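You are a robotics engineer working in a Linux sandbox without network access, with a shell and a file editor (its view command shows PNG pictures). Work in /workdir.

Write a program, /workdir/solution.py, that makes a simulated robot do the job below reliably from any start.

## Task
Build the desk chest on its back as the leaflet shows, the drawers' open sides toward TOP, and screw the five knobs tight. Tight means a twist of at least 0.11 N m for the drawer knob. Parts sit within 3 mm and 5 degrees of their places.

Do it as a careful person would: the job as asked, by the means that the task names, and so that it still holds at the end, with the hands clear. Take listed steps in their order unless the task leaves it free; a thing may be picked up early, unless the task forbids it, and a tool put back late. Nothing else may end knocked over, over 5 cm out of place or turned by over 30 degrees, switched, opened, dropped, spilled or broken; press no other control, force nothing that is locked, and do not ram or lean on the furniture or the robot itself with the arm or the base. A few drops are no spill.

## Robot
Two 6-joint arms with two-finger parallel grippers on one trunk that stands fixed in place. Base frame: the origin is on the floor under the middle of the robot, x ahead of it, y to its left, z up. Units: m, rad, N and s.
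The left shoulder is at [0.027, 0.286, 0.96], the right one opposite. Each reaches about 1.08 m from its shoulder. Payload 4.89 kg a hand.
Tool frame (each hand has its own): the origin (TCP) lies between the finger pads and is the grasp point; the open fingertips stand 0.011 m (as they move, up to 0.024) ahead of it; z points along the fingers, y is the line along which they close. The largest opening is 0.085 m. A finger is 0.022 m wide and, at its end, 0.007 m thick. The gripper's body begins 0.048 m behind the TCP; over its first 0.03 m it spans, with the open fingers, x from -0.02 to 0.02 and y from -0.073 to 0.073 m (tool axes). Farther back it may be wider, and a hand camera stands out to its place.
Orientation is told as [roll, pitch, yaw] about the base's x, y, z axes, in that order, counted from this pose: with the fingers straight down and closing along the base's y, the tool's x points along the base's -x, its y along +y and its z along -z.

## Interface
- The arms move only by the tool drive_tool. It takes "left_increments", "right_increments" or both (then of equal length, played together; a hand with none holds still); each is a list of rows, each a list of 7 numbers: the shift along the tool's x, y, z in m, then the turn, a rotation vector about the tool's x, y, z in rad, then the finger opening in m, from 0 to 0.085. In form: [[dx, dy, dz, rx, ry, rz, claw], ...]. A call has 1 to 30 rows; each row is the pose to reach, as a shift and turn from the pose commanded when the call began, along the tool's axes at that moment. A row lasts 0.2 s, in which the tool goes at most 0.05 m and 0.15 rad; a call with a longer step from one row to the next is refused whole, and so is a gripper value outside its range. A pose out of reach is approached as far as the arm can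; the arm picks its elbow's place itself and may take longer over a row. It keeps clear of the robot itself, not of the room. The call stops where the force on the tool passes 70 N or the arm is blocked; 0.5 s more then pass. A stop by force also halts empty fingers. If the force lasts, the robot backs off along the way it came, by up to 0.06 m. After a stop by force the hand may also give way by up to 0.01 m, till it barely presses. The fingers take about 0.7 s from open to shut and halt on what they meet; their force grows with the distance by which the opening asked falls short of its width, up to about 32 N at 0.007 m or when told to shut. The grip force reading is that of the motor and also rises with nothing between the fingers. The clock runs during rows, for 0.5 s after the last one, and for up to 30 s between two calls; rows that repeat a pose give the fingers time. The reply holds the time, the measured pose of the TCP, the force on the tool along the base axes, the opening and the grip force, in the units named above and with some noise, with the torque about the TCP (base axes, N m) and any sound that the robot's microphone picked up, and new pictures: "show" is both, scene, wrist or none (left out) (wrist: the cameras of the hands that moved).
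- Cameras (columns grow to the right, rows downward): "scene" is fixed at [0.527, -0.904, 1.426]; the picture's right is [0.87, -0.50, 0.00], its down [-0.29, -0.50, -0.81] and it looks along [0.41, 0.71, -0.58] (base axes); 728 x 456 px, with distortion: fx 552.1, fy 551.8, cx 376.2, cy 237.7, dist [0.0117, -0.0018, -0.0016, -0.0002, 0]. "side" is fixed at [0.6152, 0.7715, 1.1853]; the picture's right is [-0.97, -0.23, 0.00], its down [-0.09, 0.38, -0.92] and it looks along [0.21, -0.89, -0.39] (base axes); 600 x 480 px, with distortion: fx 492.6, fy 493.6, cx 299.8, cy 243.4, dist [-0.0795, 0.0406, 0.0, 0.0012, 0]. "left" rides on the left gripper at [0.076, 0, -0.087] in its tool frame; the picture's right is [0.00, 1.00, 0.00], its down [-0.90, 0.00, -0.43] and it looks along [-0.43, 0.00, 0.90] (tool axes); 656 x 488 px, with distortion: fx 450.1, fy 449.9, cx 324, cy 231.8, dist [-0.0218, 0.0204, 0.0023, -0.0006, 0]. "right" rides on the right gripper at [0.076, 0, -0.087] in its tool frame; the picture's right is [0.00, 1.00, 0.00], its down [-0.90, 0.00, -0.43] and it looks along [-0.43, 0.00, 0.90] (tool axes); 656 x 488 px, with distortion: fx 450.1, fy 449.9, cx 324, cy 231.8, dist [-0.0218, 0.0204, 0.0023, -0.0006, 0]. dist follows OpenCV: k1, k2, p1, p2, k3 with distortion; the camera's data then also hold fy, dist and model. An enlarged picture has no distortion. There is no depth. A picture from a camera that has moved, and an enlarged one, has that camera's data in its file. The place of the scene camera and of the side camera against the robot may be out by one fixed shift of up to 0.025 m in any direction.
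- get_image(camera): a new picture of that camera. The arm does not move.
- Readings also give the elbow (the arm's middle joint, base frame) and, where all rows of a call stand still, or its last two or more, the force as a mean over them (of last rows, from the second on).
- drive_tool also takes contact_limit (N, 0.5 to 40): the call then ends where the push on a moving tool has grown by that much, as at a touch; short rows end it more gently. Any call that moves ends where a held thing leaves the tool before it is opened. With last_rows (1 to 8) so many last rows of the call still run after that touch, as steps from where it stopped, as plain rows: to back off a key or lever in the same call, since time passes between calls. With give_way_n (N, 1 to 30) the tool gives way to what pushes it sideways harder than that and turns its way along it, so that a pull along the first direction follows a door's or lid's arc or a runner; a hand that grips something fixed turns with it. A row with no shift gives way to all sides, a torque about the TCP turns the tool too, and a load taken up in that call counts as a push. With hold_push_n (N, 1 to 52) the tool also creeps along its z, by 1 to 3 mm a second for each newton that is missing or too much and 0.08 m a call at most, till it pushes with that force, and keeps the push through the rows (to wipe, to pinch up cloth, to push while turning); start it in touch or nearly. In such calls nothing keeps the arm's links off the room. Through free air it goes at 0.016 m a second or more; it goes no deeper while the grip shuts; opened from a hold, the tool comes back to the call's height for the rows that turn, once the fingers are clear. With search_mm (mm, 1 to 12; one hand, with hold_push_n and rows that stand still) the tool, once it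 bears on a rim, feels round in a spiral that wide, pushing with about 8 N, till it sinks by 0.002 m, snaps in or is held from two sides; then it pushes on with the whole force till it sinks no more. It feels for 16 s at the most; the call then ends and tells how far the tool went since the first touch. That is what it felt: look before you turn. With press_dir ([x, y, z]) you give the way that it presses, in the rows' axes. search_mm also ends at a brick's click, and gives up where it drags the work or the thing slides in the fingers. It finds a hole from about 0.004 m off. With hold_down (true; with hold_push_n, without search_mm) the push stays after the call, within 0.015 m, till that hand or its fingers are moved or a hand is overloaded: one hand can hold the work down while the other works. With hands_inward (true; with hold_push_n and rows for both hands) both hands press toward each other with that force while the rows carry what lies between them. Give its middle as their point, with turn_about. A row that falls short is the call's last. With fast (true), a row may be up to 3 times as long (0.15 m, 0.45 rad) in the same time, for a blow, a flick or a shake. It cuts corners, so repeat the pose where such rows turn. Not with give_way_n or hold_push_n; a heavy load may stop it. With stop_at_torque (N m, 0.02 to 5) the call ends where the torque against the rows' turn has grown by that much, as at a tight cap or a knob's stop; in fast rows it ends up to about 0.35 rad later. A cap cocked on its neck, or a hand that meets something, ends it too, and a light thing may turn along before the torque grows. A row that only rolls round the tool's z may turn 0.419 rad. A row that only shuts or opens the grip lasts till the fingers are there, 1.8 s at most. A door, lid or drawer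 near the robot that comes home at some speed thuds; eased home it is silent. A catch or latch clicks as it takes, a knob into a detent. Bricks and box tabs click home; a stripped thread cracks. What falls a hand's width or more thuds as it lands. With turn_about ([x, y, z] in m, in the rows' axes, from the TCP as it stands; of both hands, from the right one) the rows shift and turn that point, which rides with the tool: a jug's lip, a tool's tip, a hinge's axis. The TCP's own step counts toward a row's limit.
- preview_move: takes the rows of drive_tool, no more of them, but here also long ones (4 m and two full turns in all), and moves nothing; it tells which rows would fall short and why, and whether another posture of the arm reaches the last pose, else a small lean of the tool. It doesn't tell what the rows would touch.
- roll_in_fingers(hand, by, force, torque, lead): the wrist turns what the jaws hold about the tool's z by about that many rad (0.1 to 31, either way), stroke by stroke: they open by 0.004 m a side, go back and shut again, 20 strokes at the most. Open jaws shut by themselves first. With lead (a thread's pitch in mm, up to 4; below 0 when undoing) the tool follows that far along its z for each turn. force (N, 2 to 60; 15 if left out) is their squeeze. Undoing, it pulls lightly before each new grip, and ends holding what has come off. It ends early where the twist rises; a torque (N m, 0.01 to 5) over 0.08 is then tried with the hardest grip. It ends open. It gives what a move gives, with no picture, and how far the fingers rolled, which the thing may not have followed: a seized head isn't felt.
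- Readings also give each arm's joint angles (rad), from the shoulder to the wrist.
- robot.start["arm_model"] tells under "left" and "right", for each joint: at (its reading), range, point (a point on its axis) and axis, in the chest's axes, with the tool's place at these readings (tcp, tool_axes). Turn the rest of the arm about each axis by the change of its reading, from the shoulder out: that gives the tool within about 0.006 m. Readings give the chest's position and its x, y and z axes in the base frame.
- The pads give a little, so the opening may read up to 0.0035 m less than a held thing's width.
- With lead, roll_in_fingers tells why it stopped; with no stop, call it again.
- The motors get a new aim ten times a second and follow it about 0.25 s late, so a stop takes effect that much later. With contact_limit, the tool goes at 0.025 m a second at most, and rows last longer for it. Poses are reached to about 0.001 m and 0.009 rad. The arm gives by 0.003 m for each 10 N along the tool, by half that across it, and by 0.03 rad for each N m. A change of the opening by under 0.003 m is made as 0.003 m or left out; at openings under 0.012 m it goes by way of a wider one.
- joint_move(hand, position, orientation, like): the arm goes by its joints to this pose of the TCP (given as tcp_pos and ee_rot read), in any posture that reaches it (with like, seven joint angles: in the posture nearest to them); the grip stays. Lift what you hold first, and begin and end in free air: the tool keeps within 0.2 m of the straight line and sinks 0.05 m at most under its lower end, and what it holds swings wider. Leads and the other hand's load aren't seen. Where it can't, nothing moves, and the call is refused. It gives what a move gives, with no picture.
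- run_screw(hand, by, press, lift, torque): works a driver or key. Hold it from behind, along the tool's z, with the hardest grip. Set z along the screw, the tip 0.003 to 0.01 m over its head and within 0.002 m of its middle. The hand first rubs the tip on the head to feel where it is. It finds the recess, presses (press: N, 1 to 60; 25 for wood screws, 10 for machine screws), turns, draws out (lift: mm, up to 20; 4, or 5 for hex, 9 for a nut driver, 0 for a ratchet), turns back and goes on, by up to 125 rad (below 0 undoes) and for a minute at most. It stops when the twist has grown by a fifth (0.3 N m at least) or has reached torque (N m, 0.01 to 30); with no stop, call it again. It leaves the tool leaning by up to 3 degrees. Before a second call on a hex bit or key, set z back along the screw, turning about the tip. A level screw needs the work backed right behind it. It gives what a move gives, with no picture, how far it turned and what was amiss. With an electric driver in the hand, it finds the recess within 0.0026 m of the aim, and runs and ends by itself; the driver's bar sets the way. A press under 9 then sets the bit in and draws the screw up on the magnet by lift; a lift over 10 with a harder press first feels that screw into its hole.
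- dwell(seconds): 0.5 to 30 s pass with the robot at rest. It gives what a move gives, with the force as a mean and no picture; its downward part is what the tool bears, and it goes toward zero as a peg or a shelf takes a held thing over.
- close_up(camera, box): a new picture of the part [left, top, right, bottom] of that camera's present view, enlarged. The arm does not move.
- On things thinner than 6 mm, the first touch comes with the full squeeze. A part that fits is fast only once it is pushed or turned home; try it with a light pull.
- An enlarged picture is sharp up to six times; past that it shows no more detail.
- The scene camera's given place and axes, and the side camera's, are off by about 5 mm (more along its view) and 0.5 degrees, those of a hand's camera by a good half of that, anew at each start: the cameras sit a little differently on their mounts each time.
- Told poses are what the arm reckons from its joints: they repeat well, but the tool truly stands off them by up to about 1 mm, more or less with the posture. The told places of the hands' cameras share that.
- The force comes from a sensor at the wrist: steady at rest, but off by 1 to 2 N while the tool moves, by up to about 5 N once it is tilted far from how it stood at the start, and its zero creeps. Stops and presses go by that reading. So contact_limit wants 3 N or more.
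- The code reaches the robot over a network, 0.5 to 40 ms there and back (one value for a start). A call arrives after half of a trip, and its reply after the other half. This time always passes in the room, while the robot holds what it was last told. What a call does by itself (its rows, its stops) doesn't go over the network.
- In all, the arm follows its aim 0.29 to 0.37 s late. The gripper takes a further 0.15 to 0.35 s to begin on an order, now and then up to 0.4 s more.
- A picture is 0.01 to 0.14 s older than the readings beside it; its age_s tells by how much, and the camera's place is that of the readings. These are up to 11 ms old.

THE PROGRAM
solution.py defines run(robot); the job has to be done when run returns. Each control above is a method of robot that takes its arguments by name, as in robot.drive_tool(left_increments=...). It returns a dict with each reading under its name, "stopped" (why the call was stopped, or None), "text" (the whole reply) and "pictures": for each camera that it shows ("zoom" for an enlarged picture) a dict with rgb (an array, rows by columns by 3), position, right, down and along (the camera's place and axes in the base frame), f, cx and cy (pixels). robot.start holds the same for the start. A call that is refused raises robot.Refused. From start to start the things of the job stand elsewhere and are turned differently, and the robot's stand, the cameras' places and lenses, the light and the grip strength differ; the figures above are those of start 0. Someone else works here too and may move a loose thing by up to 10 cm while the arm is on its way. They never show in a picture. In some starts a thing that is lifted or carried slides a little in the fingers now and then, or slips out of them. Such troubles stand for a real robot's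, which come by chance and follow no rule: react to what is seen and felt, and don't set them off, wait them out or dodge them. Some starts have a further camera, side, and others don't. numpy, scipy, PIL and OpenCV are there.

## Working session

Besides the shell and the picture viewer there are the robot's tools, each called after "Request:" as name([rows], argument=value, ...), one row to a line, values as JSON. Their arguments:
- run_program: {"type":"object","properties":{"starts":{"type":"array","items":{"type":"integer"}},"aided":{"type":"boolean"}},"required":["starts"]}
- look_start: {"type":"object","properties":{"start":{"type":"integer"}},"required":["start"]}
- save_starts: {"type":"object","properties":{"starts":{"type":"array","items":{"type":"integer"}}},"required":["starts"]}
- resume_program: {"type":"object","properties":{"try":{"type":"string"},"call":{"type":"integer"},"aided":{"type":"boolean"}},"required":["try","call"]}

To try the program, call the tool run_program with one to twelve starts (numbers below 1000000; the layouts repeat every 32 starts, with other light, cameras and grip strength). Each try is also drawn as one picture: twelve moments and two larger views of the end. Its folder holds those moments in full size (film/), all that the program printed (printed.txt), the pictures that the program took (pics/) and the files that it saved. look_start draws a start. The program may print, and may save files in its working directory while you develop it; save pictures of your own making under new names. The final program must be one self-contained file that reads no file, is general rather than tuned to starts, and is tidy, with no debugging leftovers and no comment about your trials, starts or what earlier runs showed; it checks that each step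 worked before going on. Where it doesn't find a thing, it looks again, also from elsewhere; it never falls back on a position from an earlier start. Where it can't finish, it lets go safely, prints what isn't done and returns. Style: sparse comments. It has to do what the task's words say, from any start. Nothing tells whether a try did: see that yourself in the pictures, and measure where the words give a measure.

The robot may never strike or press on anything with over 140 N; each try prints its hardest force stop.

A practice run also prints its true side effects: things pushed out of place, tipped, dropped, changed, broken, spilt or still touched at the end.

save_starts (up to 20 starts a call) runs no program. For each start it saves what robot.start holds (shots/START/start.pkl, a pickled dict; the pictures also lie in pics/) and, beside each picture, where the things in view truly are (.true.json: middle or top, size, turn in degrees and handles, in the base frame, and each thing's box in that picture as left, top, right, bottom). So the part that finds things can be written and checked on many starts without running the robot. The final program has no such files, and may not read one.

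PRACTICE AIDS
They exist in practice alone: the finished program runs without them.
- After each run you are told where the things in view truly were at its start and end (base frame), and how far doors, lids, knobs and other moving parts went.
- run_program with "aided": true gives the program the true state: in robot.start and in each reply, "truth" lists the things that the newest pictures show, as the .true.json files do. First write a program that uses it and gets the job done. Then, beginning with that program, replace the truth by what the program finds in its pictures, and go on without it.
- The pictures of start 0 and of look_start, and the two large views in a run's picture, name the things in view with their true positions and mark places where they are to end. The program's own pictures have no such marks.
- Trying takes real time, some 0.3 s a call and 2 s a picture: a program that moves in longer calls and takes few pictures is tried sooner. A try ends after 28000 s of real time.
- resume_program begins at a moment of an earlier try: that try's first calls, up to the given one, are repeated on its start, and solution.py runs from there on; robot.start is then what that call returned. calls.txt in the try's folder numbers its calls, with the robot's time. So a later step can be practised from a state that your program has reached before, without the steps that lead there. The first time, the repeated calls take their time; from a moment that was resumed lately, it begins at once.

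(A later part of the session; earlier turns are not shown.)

Request:
run_program(starts=[128,129,131,132,133,134,135,137,139,141], aided=true)

```text
start 128: the program ran to its end; ended at 2194 s after 1270 calls; force stops 0; side effects: none; picture: runs/051_start128/film.png
truly, at the start (base frame, m): chest side middle [0.789, 0.32, 0.789], turned 90.0 degrees; chest side middle [0.789, 0.265, 0.789], turned -90.0 degrees; chest top middle [0.96, 0.22, 0.787], turned -90.0 degrees; chest shelf middle [1.01, 0.22, 0.787], turned -90.0 degrees; chest floor middle [0.91, 0.22, 0.787], turned -90.0 degrees; drawer divider middle [0.835, 0.21, 0.786], turned -90.0 degrees; drawer divider middle [0.835, 0.158, 0.786], turned -90.0 degrees; drawer divider middle [0.835, 0.106, 0.786], turned -90.0 degrees; chest foot middle [0.74, 0.195, 0.787], turned -90.0 degrees; chest foot middle [0.74, 0.125, 0.787], turned -90.0 degrees; small drawer middle [1.075, -0.25, 0.787], turned -55.0 degrees; small drawer middle [0.795, -0.459, 0.787], turned 157.0 degrees; small drawer middle [0.903, -0.335, 0.787], turned -67.0 degrees; wide drawer middle [1.073, -0.386, 0.787], turned -89.0 degrees; wide drawer middle [0.961, -0.44, 0.787], turned -156.0 degrees; drawer knob middle [0.785, -0.311, 0.751], turned 155.0 degrees
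truly, at the end (base frame, m): chest side middle [0.899, 0.024, 0.79], turned 90.0 degrees; chest side middle [0.899, -0.223, 0.79], turned -90.0 degrees; chest top middle [0.831, -0.1, 0.792], turned -90.0 degrees; chest shelf middle [0.894, -0.1, 0.792], turned -90.0 degrees; chest floor middle [0.958, -0.099, 0.792], turned -90.0 degrees; drawer divider middle [0.926, -0.099, 0.792], turned -90.0 degrees; drawer divider middle [0.863, -0.059, 0.792], turned -90.0 degrees; drawer divider middle [0.863, -0.14, 0.792], turned -90.0 degrees; chest foot middle [0.986, 0.024, 0.792], turned -90.0 degrees; chest foot middle [0.987, -0.223, 0.792], turned -90.0 degrees; small drawer middle [0.863, -0.018, 0.797], turned -90.0 degrees; small drawer middle [0.863, -0.18, 0.797], turned -90.0 degrees; small drawer middle [0.863, -0.099, 0.797], turned -90.0 degrees; wide drawer middle [0.926, -0.16, 0.797], turned -90.0 degrees; wide drawer middle [1.08, -0.123, 0.765], turned -89.0 degrees; drawer knob middle [0.695, -0.482, 0.751], turned 153.0 degrees
Trouble: a small drawer slipped out of the fingers
Trouble: a wide drawer slipped out of the fingers
Trouble: a knob slipped out of the fingers
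Trouble: a wide drawer slipped out of the fingers
Trouble: a small drawer slipped out of the fingers
Trouble: a small drawer slipped out of the fingers
Trouble: there is no way to get at the drawer 1
Trouble: there is no way to get at the drawer 1
Trouble: there is no way to get at the drawer 1
Trouble: there is no way to get at the drawer 1
Trouble: there is no way to get at the drawer 1
Trouble: there is no way to get at the drawer 1
Trouble: there is no way to get at the drawer 1
Trouble: there is no way to get at the drawer 1
Trouble: there is no way to get at the drawer 1
Trouble: there is no way to get at the drawer 1
Not done: drawer 1, knob 1, knob 2, knob 3, knob 4, knob 5

start 129: the program ran to its end; ended at 2407 s after 1241 calls; force stops 0; side effects: none; picture: runs/051_start129/film.png
truly, at the start (base frame, m): chest side middle [0.74, 0.32, 0.789], turned 90.0 degrees; chest side middle [0.739, 0.265, 0.789], turned -90.0 degrees; chest top middle [0.91, 0.22, 0.787], turned -90.0 degrees; chest shelf middle [0.96, 0.22, 0.787], turned -90.0 degrees; chest floor middle [0.86, 0.22, 0.787], turned -90.0 degrees; drawer divider middle [0.785, 0.21, 0.786], turned -90.0 degrees; drawer divider middle [0.785, 0.158, 0.786], turned -90.0 degrees; drawer divider middle [0.785, 0.106, 0.786], turned -90.0 degrees; chest foot middle [0.69, 0.195, 0.787], turned -90.0 degrees; chest foot middle [0.69, 0.125, 0.787], turned -90.0 degrees; small drawer middle [0.693, -0.071, 0.787], turned 165.0 degrees; small drawer middle [0.651, -0.452, 0.787], turned -63.0 degrees; small drawer middle [0.858, -0.516, 0.787], turned 99.0 degrees; wide drawer middle [0.92, -0.416, 0.787], turned 11.0 degrees; wide drawer middle [1.018, -0.566, 0.787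], turned 165.0 degrees; drawer knob middle [0.71, -0.202, 0.751], turned -125.0 degrees
truly, at the end (base frame, m): chest side middle [0.85, 0.024, 0.79], turned 89.0 degrees; chest side middle [0.848, -0.224, 0.79], turned -91.0 degrees; chest top middle [0.782, -0.099, 0.792], turned -91.0 degrees; chest shelf middle [0.845, -0.1, 0.792], turned -91.0 degrees; chest floor middle [0.908, -0.1, 0.792], turned -91.0 degrees; drawer divider middle [0.876, -0.1, 0.792], turned -91.0 degrees; drawer divider middle [0.814, -0.059, 0.792], turned -91.0 degrees; drawer divider middle [0.813, -0.14, 0.792], turned -91.0 degrees; chest foot middle [0.937, 0.023, 0.792], turned -88.0 degrees; chest foot middle [0.935, -0.225, 0.792], turned -91.0 degrees; small drawer middle [0.814, -0.019, 0.797], turned -92.0 degrees; small drawer middle [0.813, -0.099, 0.797], turned -91.0 degrees; small drawer middle [0.813, -0.18, 0.797], turned -92.0 degrees; wide drawer middle [0.877, -0.039, 0.797], turned -91.0 degrees; wide drawer middle [0.876, -0.161, 0.797], turned -91.0 degrees; drawer knob middle [0.877, -0.039, 0.847], turned -101.0 degrees
Trouble: a top slipped out of the fingers
Trouble: a foot slipped out of the fingers
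Trouble: a small drawer slipped out of the fingers
Trouble: a wide drawer slipped out of the fingers
Trouble: a small drawer slipped out of the fingers
Trouble: a knob slipped out of the fingers
Trouble: a knob slipped out of the fingers
Trouble: a knob slipped out of the fingers
The chest is built and its knobs are tight.

start 131: the program ran to its end; ended at 1910 s after 920 calls; force stops 0; side effects: none; picture: runs/051_start131/film.png
truly, at the start (base frame, m): chest side middle [0.739, 0.37, 0.789], turned 90.0 degrees; chest side middle [0.739, 0.315, 0.789], turned -90.0 degrees; chest top middle [0.91, 0.27, 0.787], turned -90.0 degrees; chest shelf middle [0.96, 0.27, 0.787], turned -90.0 degrees; chest floor middle [0.86, 0.27, 0.787], turned -90.0 degrees; drawer divider middle [0.785, 0.26, 0.786], turned -90.0 degrees; drawer divider middle [0.785, 0.208, 0.786], turned -90.0 degrees; drawer divider middle [0.785, 0.156, 0.786], turned -90.0 degrees; chest foot middle [0.69, 0.245, 0.787], turned -90.0 degrees; chest foot middle [0.69, 0.175, 0.787], turned -90.0 degrees; small drawer middle [1.055, -0.276, 0.787], turned -30.0 degrees; small drawer middle [0.683, -0.184, 0.787], turned -32.0 degrees; small drawer middle [0.746, -0.351, 0.787], turned 91.0 degrees; wide drawer middle [0.892, -0.298, 0.787], turned -16.0 degrees; wide drawer middle [0.778, -0.437, 0.787], turned -172.0 degrees; drawer knob middle [0.768, -0.238, 0.751], turned -70.0 degrees
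truly, at the end (base frame, m): chest side middle [0.85, 0.073, 0.79], turned 90.0 degrees; chest side middle [0.848, -0.174, 0.79], turned -90.0 degrees; chest top middle [0.781, -0.05, 0.792], turned -90.0 degrees; chest shelf middle [0.845, -0.051, 0.792], turned -90.0 degrees; chest floor middle [0.908, -0.051, 0.792], turned -90.0 degrees; drawer divider middle [0.876, -0.05, 0.792], turned -90.0 degrees; drawer divider middle [0.813, -0.01, 0.792], turned -91.0 degrees; drawer divider middle [0.813, -0.091, 0.792], turned -91.0 degrees; chest foot middle [0.936, 0.073, 0.792], turned -91.0 degrees; chest foot middle [0.935, -0.175, 0.792], turned -91.0 degrees; small drawer middle [0.812, -0.131, 0.797], turned -91.0 degrees; small drawer middle [0.814, 0.031, 0.797], turned -91.0 degrees; small drawer middle [0.813, -0.05, 0.797], turned -91.0 degrees; wide drawer middle [0.876, -0.111, 0.797], turned -91.0 degrees; wide drawer middle [0.877, 0.01, 0.797], turned -91.0 degrees; drawer knob middle [0.876, -0.111, 0.847], turned -72.0 degrees
Trouble: a small drawer slipped out of the fingers
The chest is built and its knobs are tight.

start 132: the program ran to its end; ended at 3071 s after 1511 calls; force stops 0; side effects: none; picture: runs/051_start132/film.png
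truly, at the start (base frame, m): chest side middle [0.789, 0.32, 0.789], turned 90.0 degrees; chest side middle [0.789, 0.265, 0.789], turned -90.0 degrees; chest top middle [0.96, 0.22, 0.787], turned -90.0 degrees; chest shelf middle [1.01, 0.22, 0.787], turned -90.0 degrees; chest floor middle [0.91, 0.22, 0.787], turned -90.0 degrees; drawer divider middle [0.835, 0.21, 0.786], turned -90.0 degrees; drawer divider middle [0.835, 0.158, 0.786], turned -90.0 degrees; drawer divider middle [0.835, 0.106, 0.786], turned -90.0 degrees; chest foot middle [0.74, 0.195, 0.787], turned -90.0 degrees; chest foot middle [0.74, 0.125, 0.787], turned -90.0 degrees; small drawer middle [0.737, -0.28, 0.787], turned -163.0 degrees; small drawer middle [0.719, -0.545, 0.787], turned -21.0 degrees; small drawer middle [0.905, -0.402, 0.787], turned 88.0 degrees; wide drawer middle [1.131, -0.428, 0.787], turned 27.0 degrees; wide drawer middle [0.887, -0.576, 0.787], turned -61.0 degrees; drawer knob middle [0.915, -0.312, 0.751], turned -33.0 degrees
truly, at the end (base frame, m): chest side middle [0.9, 0.024, 0.79], turned 90.0 degrees; chest side middle [0.899, -0.223, 0.79], turned -90.0 degrees; chest top middle [0.831, -0.099, 0.792], turned -90.0 degrees; chest shelf middle [0.895, -0.099, 0.792], turned -90.0 degrees; chest floor middle [0.958, -0.099, 0.792], turned -90.0 degrees; drawer divider middle [0.926, -0.099, 0.792], turned -90.0 degrees; drawer divider middle [0.864, -0.058, 0.792], turned -90.0 degrees; drawer divider middle [0.863, -0.139, 0.792], turned -90.0 degrees; chest foot middle [0.987, 0.024, 0.792], turned -90.0 degrees; chest foot middle [0.986, -0.223, 0.792], turned -90.0 degrees; small drawer middle [0.863, -0.018, 0.797], turned -91.0 degrees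; small drawer middle [0.863, -0.18, 0.797], turned -92.0 degrees; small drawer middle [0.863, -0.099, 0.797], turned -92.0 degrees; wide drawer middle [0.926, -0.16, 0.797], turned -91.0 degrees; wide drawer middle [0.927, -0.038, 0.797], turned -91.0 degrees; drawer knob middle [0.863, -0.018, 0.847], turned 92.0 degrees
Trouble: a small drawer slipped out of the fingers
Trouble: the fingers did not get hold of a small drawer
Trouble: the fingers did not get hold of a small drawer
Trouble: the fingers did not get hold of a small drawer
Trouble: the fingers did not get hold of a small drawer
Trouble: the right arm fell short
Trouble: a wide drawer is no longer where it was
Trouble: a knob slipped out of the fingers
Trouble: a knob slipped out of the fingers
Trouble: a knob slipped out of the fingers
The chest is built and its knobs are tight.

start 133: the program ran to its end; ended at 1355 s after 842 calls; force stops 0; side effects: wc drawer2 on the floor; picture: runs/051_start133/film.png
truly, at the start (base frame, m): chest side middle [0.79, 0.37, 0.789], turned 90.0 degrees; chest side middle [0.789, 0.315, 0.789], turned -90.0 degrees; chest top middle [0.96, 0.27, 0.787], turned -90.0 degrees; chest shelf middle [1.01, 0.27, 0.787], turned -90.0 degrees; chest floor middle [0.91, 0.27, 0.787], turned -90.0 degrees; drawer divider middle [0.835, 0.26, 0.786], turned -90.0 degrees; drawer divider middle [0.835, 0.208, 0.786], turned -90.0 degrees; drawer divider middle [0.835, 0.156, 0.786], turned -90.0 degrees; chest foot middle [0.74, 0.245, 0.787], turned -90.0 degrees; chest foot middle [0.74, 0.175, 0.787], turned -90.0 degrees; small drawer middle [0.787, -0.391, 0.787], turned -109.0 degrees; small drawer middle [0.886, -0.292, 0.787], turned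 127.0 degrees; small drawer middle [0.721, -0.239, 0.787], turned 94.0 degrees; wide drawer middle [1.062, -0.293, 0.787], turned -96.0 degrees; wide drawer middle [1.127, -0.492, 0.787], turned -180.0 degrees; drawer knob middle [0.714, -0.547, 0.751], turned 76.0 degrees
truly, at the end (base frame, m): chest side middle [0.899, 0.074, 0.79], turned 90.0 degrees; chest side middle [0.899, -0.174, 0.79], turned -90.0 degrees; chest top middle [0.831, -0.05, 0.792], turned -90.0 degrees; chest shelf middle [0.894, -0.05, 0.792], turned -90.0 degrees; chest floor middle [0.958, -0.05, 0.792], turned -90.0 degrees; drawer divider middle [0.926, -0.05, 0.792], turned -90.0 degrees; drawer divider middle [0.863, -0.01, 0.792], turned -90.0 degrees; drawer divider middle [0.863, -0.09, 0.792], turned -90.0 degrees; chest foot middle [0.986, 0.074, 0.792], turned -89.0 degrees; chest foot middle [0.986, -0.174, 0.792], turned -90.0 degrees; small drawer middle [0.863, -0.05, 0.797], turned -90.0 degrees; small drawer middle [0.863, 0.031, 0.797], turned -90.0 degrees; small drawer middle [-0.012, -0.293, 0.025], turned -13.0 degrees; wide drawer middle [0.926, -0.111, 0.797], turned -90.0 degrees; wide drawer middle [0.925, 0.011, 0.797], turned -90.0 degrees; drawer knob middle [0.714, -0.547, 0.751], turned 76.0 degrees
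Trouble: a small drawer slipped out of the fingers
Trouble: a wide drawer is no longer where it was
Trouble: there is no way to get at the drawer 5
Trouble: there is no way to get at the drawer 5
Trouble: there is no way to get at the drawer 5
Trouble: there is no way to get at the drawer 5
Trouble: there is no way to get at the drawer 5
Trouble: there is no way to get at the drawer 5
Trouble: there is no way to get at the drawer 5
Trouble: there is no way to get at the drawer 5
Trouble: there is no way to get at the drawer 5
Trouble: there is no way to get at the drawer 5
Not done: drawer 5, knob 1, knob 2, knob 3, knob 4, knob 5

start 134: the program ran to its end; ended at 2274 s after 1108 calls; force stops 0; side effects: none; picture: runs/051_start134/film.png
truly, at the start (base frame, m): chest side middle [0.74, 0.42, 0.789], turned 90.0 degrees; chest side middle [0.739, 0.365, 0.789], turned -90.0 degrees; chest top middle [0.91, 0.32, 0.787], turned -90.0 degrees; chest shelf middle [0.96, 0.32, 0.787], turned -90.0 degrees; chest floor middle [0.86, 0.32, 0.787], turned -90.0 degrees; drawer divider middle [0.785, 0.31, 0.786], turned -90.0 degrees; drawer divider middle [0.785, 0.258, 0.786], turned -90.0 degrees; drawer divider middle [0.785, 0.206, 0.786], turned -90.0 degrees; chest foot middle [0.69, 0.295, 0.787], turned -90.0 degrees; chest foot middle [0.69, 0.225, 0.787], turned -90.0 degrees; small drawer middle [0.678, -0.018, 0.787], turned -74.0 degrees; small drawer middle [0.926, -0.513, 0.787], turned -70.0 degrees; small drawer middle [0.785, -0.491, 0.787], turned -45.0 degrees; wide drawer middle [0.731, -0.238, 0.787], turned -24.0 degrees; wide drawer middle [0.926, -0.304, 0.787], turned 125.0 degrees; drawer knob middle [0.827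, -0.231, 0.751], turned -13.0 degrees
truly, at the end (base frame, m): chest side middle [0.849, 0.123, 0.79], turned 90.0 degrees; chest side middle [0.848, -0.124, 0.79], turned -90.0 degrees; chest top middle [0.781, -0.001, 0.792], turned -90.0 degrees; chest shelf middle [0.845, -0.001, 0.792], turned -90.0 degrees; chest floor middle [0.908, -0.001, 0.792], turned -90.0 degrees; drawer divider middle [0.876, -0.001, 0.792], turned -90.0 degrees; drawer divider middle [0.813, 0.04, 0.792], turned -90.0 degrees; drawer divider middle [0.813, -0.041, 0.792], turned -91.0 degrees; chest foot middle [0.936, 0.123, 0.792], turned -92.0 degrees; chest foot middle [0.936, -0.124, 0.792], turned -89.0 degrees; small drawer middle [0.813, 0.08, 0.797], turned -91.0 degrees; small drawer middle [0.812, -0.082, 0.797], turned -92.0 degrees; small drawer middle [0.813, -0.001, 0.797], turned -91.0 degrees; wide drawer middle [0.876, 0.061, 0.797], turned -91.0 degrees; wide drawer middle [0.876, -0.062, 0.797], turned -91.0 degrees; drawer knob middle [0.813, 0.08, 0.847], turned 18.0 degrees
Trouble: a small drawer slipped out of the fingers
Trouble: a wide drawer is no longer where it was
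Trouble: a small drawer slipped out of the fingers
Trouble: the fingers did not get hold of a small drawer
Trouble: a knob slipped out of the fingers
The chest is built and its knobs are tight.

start 135: the program ran to its end; ended at 4273 s after 2536 calls; force stops 0; side effects: wc knob0 on the floor; picture: runs/051_start135/film.png
truly, at the start (base frame, m): chest side middle [0.74, 0.37, 0.789], turned 90.0 degrees; chest side middle [0.739, 0.315, 0.789], turned -90.0 degrees; chest top middle [0.91, 0.27, 0.787], turned -90.0 degrees; chest shelf middle [0.96, 0.27, 0.787], turned -90.0 degrees; chest floor middle [0.86, 0.27, 0.787], turned -90.0 degrees; drawer divider middle [0.785, 0.26, 0.786], turned -90.0 degrees; drawer divider middle [0.785, 0.208, 0.786], turned -90.0 degrees; drawer divider middle [0.785, 0.156, 0.786], turned -90.0 degrees; chest foot middle [0.69, 0.245, 0.787], turned -90.0 degrees; chest foot middle [0.69, 0.175, 0.787], turned -90.0 degrees; small drawer middle [1.019, -0.145, 0.787], turned -86.0 degrees; small drawer middle [0.742, -0.41, 0.787], turned -163.0 degrees; small drawer middle [0.83, -0.512, 0.787], turned -73.0 degrees; wide drawer middle [0.912, -0.29, 0.787], turned 156.0 degrees; wide drawer middle [1.039, -0.443, 0.787], turned 18.0 degrees; drawer knob middle [0.684, -0.001, 0.751], turned -88.0 degrees
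truly, at the end (base frame, m): chest side middle [0.849, 0.073, 0.79], turned 90.0 degrees; chest side middle [0.849, -0.174, 0.79], turned -90.0 degrees; chest top middle [0.781, -0.05, 0.792], turned -90.0 degrees; chest shelf middle [0.844, -0.05, 0.792], turned -90.0 degrees; chest floor middle [0.907, -0.051, 0.792], turned -90.0 degrees; drawer divider middle [0.876, -0.051, 0.792], turned -90.0 degrees; drawer divider middle [0.813, -0.009, 0.792], turned -90.0 degrees; drawer divider middle [0.813, -0.091, 0.792], turned -91.0 degrees; chest foot middle [0.935, 0.073, 0.792], turned -90.0 degrees; chest foot middle [0.935, -0.174, 0.792], turned -90.0 degrees; small drawer middle [0.813, 0.031, 0.797], turned -91.0 degrees; small drawer middle [0.813, -0.05, 0.797], turned -91.0 degrees; small drawer middle [0.812, -0.131, 0.797], turned -90.0 degrees; wide drawer middle [0.876, 0.011, 0.797], turned -91.0 degrees; wide drawer middle [0.876, -0.111, 0.797], turned -91.0 degrees; drawer knob middle [0.453, 0.032, 0.011], turned -132.0 degrees
Trouble: a small drawer slipped out of the fingers
Trouble: a wide drawer slipped out of the fingers
Trouble: a small drawer slipped out of the fingers
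Trouble: a knob slipped out of the fingers
Trouble: a knob slipped out of the fingers
Trouble: a knob slipped out of the fingers
Trouble: there is no way to get at the knob 5
Trouble: there is no way to get at the knob 5
Trouble: there is no way to get at the knob 5
Trouble: there is no way to get at the knob 5
Not done: knob 5

start 137: the program ran to its end; ended at 2168 s after 1082 calls; force stops 0; side effects: none; picture: runs/051_start137/film.png
truly, at the start (base frame, m): chest side middle [0.74, 0.47, 0.789], turned 90.0 degrees; chest side middle [0.739, 0.415, 0.789], turned -90.0 degrees; chest top middle [0.91, 0.37, 0.787], turned -90.0 degrees; chest shelf middle [0.96, 0.37, 0.787], turned -90.0 degrees; chest floor middle [0.86, 0.37, 0.787], turned -90.0 degrees; drawer divider middle [0.785, 0.36, 0.786], turned -90.0 degrees; drawer divider middle [0.785, 0.308, 0.786], turned -90.0 degrees; drawer divider middle [0.785, 0.256, 0.786], turned -90.0 degrees; chest foot middle [0.69, 0.345, 0.787], turned -90.0 degrees; chest foot middle [0.69, 0.275, 0.787], turned -90.0 degrees; small drawer middle [0.696, -0.26, 0.787], turned 66.0 degrees; small drawer middle [0.801, -0.199, 0.787], turned 155.0 degrees; small drawer middle [0.809, -0.475, 0.787], turned -118.0 degrees; wide drawer middle [1.065, -0.126, 0.787], turned 96.0 degrees; wide drawer middle [0.993, -0.331, 0.787], turned 157.0 degrees; drawer knob middle [0.719, -0.356, 0.751], turned 122.0 degrees
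truly, at the end (base frame, m): chest side middle [0.85, 0.174, 0.79], turned 90.0 degrees; chest side middle [0.85, -0.073, 0.79], turned -90.0 degrees; chest top middle [0.782, 0.051, 0.792], turned -90.0 degrees; chest shelf middle [0.846, 0.051, 0.792], turned -90.0 degrees; chest floor middle [0.908, 0.05, 0.792], turned -90.0 degrees; drawer divider middle [0.877, 0.05, 0.792], turned -90.0 degrees; drawer divider middle [0.814, 0.091, 0.792], turned -90.0 degrees; drawer divider middle [0.814, 0.01, 0.792], turned -90.0 degrees; chest foot middle [0.937, 0.174, 0.792], turned -90.0 degrees; chest foot middle [0.937, -0.073, 0.792], turned -90.0 degrees; small drawer middle [0.814, 0.051, 0.797], turned -91.0 degrees; small drawer middle [0.814, 0.132, 0.797], turned -91.0 degrees; small drawer middle [0.814, -0.031, 0.797], turned -91.0 degrees; wide drawer middle [0.877, 0.111, 0.797], turned -90.0 degrees; wide drawer middle [0.877, -0.011, 0.797], turned -90.0 degrees; drawer knob middle [0.814, -0.031, 0.847], turned 157.0 degrees
Trouble: a wide drawer slipped out of the fingers
Trouble: a wide drawer slipped out of the fingers
Trouble: a knob slipped out of the fingers
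The chest is built and its knobs are tight.

start 139: the program ran to its end; ended at 2343 s after 1205 calls; force stops 0; side effects: none; picture: runs/051_start139/film.png
truly, at the start (base frame, m): chest side middle [0.74, 0.32, 0.789], turned 90.0 degrees; chest side middle [0.739, 0.265, 0.789], turned -90.0 degrees; chest top middle [0.91, 0.22, 0.787], turned -90.0 degrees; chest shelf middle [0.96, 0.22, 0.787], turned -90.0 degrees; chest floor middle [0.86, 0.22, 0.787], turned -90.0 degrees; drawer divider middle [0.785, 0.21, 0.786], turned -90.0 degrees; drawer divider middle [0.785, 0.158, 0.786], turned -90.0 degrees; drawer divider middle [0.785, 0.106, 0.786], turned -90.0 degrees; chest foot middle [0.69, 0.195, 0.787], turned -90.0 degrees; chest foot middle [0.69, 0.125, 0.787], turned -90.0 degrees; small drawer middle [0.866, -0.475, 0.787], turned -158.0 degrees; small drawer middle [1.037, -0.408, 0.787], turned 23.0 degrees; small drawer middle [0.671, -0.452, 0.787], turned -38.0 degrees; wide drawer middle [0.84, -0.36, 0.787], turned -83.0 degrees; wide drawer middle [0.869, -0.645, 0.787], turned 100.0 degrees; drawer knob middle [0.708, -0.31, 0.751], turned 82.0 degrees
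truly, at the end (base frame, m): chest side middle [0.849, 0.023, 0.79], turned 90.0 degrees; chest side middle [0.848, -0.224, 0.79], turned -90.0 degrees; chest top middle [0.781, -0.1, 0.792], turned -90.0 degrees; chest shelf middle [0.845, -0.101, 0.792], turned -90.0 degrees; chest floor middle [0.908, -0.101, 0.792], turned -90.0 degrees; drawer divider middle [0.876, -0.101, 0.792], turned -90.0 degrees; drawer divider middle [0.813, -0.06, 0.792], turned -91.0 degrees; drawer divider middle [0.813, -0.141, 0.792], turned -91.0 degrees; chest foot middle [0.936, 0.023, 0.792], turned -92.0 degrees; chest foot middle [0.935, -0.224, 0.792], turned -90.0 degrees; small drawer middle [0.813, -0.181, 0.797], turned -92.0 degrees; small drawer middle [0.813, -0.019, 0.797], turned -91.0 degrees; small drawer middle [0.813, -0.1, 0.797], turned -91.0 degrees; wide drawer middle [0.876, -0.04, 0.797], turned -91.0 degrees; wide drawer middle [0.876, -0.162, 0.797], turned -91.0 degrees; drawer knob middle [0.813, -0.019, 0.847], turned -175.0 degrees
Trouble: a wide drawer slipped out of the fingers
Trouble: a small drawer slipped out of the fingers
Trouble: a small drawer slipped out of the fingers
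Trouble: a knob slipped out of the fingers
Trouble: a knob slipped out of the fingers
The chest is built and its knobs are tight.

start 141: the program ran to its end; ended at 2301 s after 1192 calls; force stops 0; side effects: none; picture: runs/051_start141/film.png
truly, at the start (base frame, m): chest side middle [0.74, 0.37, 0.789], turned 90.0 degrees; chest side middle [0.739, 0.315, 0.789], turned -90.0 degrees; chest top middle [0.91, 0.27, 0.787], turned -90.0 degrees; chest shelf middle [0.96, 0.27, 0.787], turned -90.0 degrees; chest floor middle [0.86, 0.27, 0.787], turned -90.0 degrees; drawer divider middle [0.785, 0.26, 0.786], turned -90.0 degrees; drawer divider middle [0.785, 0.208, 0.786], turned -90.0 degrees; drawer divider middle [0.785, 0.156, 0.786], turned -90.0 degrees; chest foot middle [0.69, 0.245, 0.787], turned -90.0 degrees; chest foot middle [0.69, 0.175, 0.787], turned -90.0 degrees; small drawer middle [0.84, -0.379, 0.787], turned -90.0 degrees; small drawer middle [0.786, -0.588, 0.787], turned -91.0 degrees; small drawer middle [0.678, -0.442, 0.787], turned -134.0 degrees; wide drawer middle [0.995, -0.257, 0.787], turned -29.0 degrees; wide drawer middle [1.008, -0.458, 0.787], turned -93.0 degrees; drawer knob middle [0.653, -0.021, 0.751], turned 92.0 degrees
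truly, at the end (base frame, m): chest side middle [0.849, 0.073, 0.79], turned 90.0 degrees; chest side middle [0.848, -0.174, 0.79], turned -90.0 degrees; chest top middle [0.781, -0.051, 0.792], turned -90.0 degrees; chest shelf middle [0.844, -0.051, 0.792], turned -90.0 degrees; chest floor middle [0.907, -0.051, 0.792], turned -90.0 degrees; drawer divider middle [0.876, -0.051, 0.792], turned -90.0 degrees; drawer divider middle [0.813, -0.01, 0.792], turned -90.0 degrees; drawer divider middle [0.813, -0.091, 0.792], turned -90.0 degrees; chest foot middle [0.936, 0.073, 0.792], turned -90.0 degrees; chest foot middle [0.935, -0.174, 0.792], turned -90.0 degrees; small drawer middle [0.813, 0.03, 0.797], turned -91.0 degrees; small drawer middle [0.812, -0.132, 0.797], turned -91.0 degrees; small drawer middle [0.813, -0.051, 0.797], turned -91.0 degrees; wide drawer middle [0.876, -0.111, 0.797], turned -91.0 degrees; wide drawer middle [0.876, 0.01, 0.797], turned -91.0 degrees; drawer knob middle [0.876, 0.01, 0.847], turned 93.0 degrees
Trouble: a wide drawer slipped out of the fingers
Trouble: a small drawer slipped out of the fingers
Trouble: a small drawer slipped out of the fingers
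Trouble: a knob slipped out of the fingers
Trouble: a knob slipped out of the fingers
Trouble: a knob slipped out of the fingers
The chest is built and its knobs are tight.
```

```bash
cd /workdir; ls; wc -l src/*.py; cat b.sh; cat lg.sh; ls runs 2>/dev/null | tail -20
```

```text
an.py
b.sh
ba.py
ba2.py
core0.py
exp.py
lg.sh
mont.py
peek.py
pics
reach.py
rs.sh
runs
rv.sh
shots
solution.py
src
start0
sub.py
tl.py
tmp
v1
   176 src/a_base.py
   139 src/b_shapes.py
   442 src/c_vision.py
   219 src/d_arm.py
   173 src/dev.py
    89 src/e_station.py
   256 src/f_plan.py
   256 src/g_bench.py
   164 src/h_moves.py
    88 src/i_drag.py
    95 src/i_knobs.py
   141 src/j_job.py
    11 src/x1.py
     4 src/x2.py
     1 src/x3.py
    14 src/x4.py
    23 src/x5.py
    10 src/x6.py
     1 src/x7.py
  2302 total
#!/bin/bash
# b.sh [experiment] : builds solution.py with debug hooks
cd /workdir; cat src/?_*.py src/dev.py ${1:+src/$1.py} > solution.py; python3 -c "import ast;ast.parse(open('solution.py').read())"
#!/bin/bash
# lg.sh run [pattern] : event lines of a run's log
grep -v '^    ' /workdir/runs/$1/log.txt | grep -E "${2:-.}" | cut -c1-${W:-175}
050_start102
050_start103
050_start104
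050_start105
050_start108
050_start110
050_start96
050_start97
050_start98
050_start99
051_start128
051_start129
051_start131
051_start132
051_start133
051_start134
051_start135
051_start137
051_start139
051_start141
```

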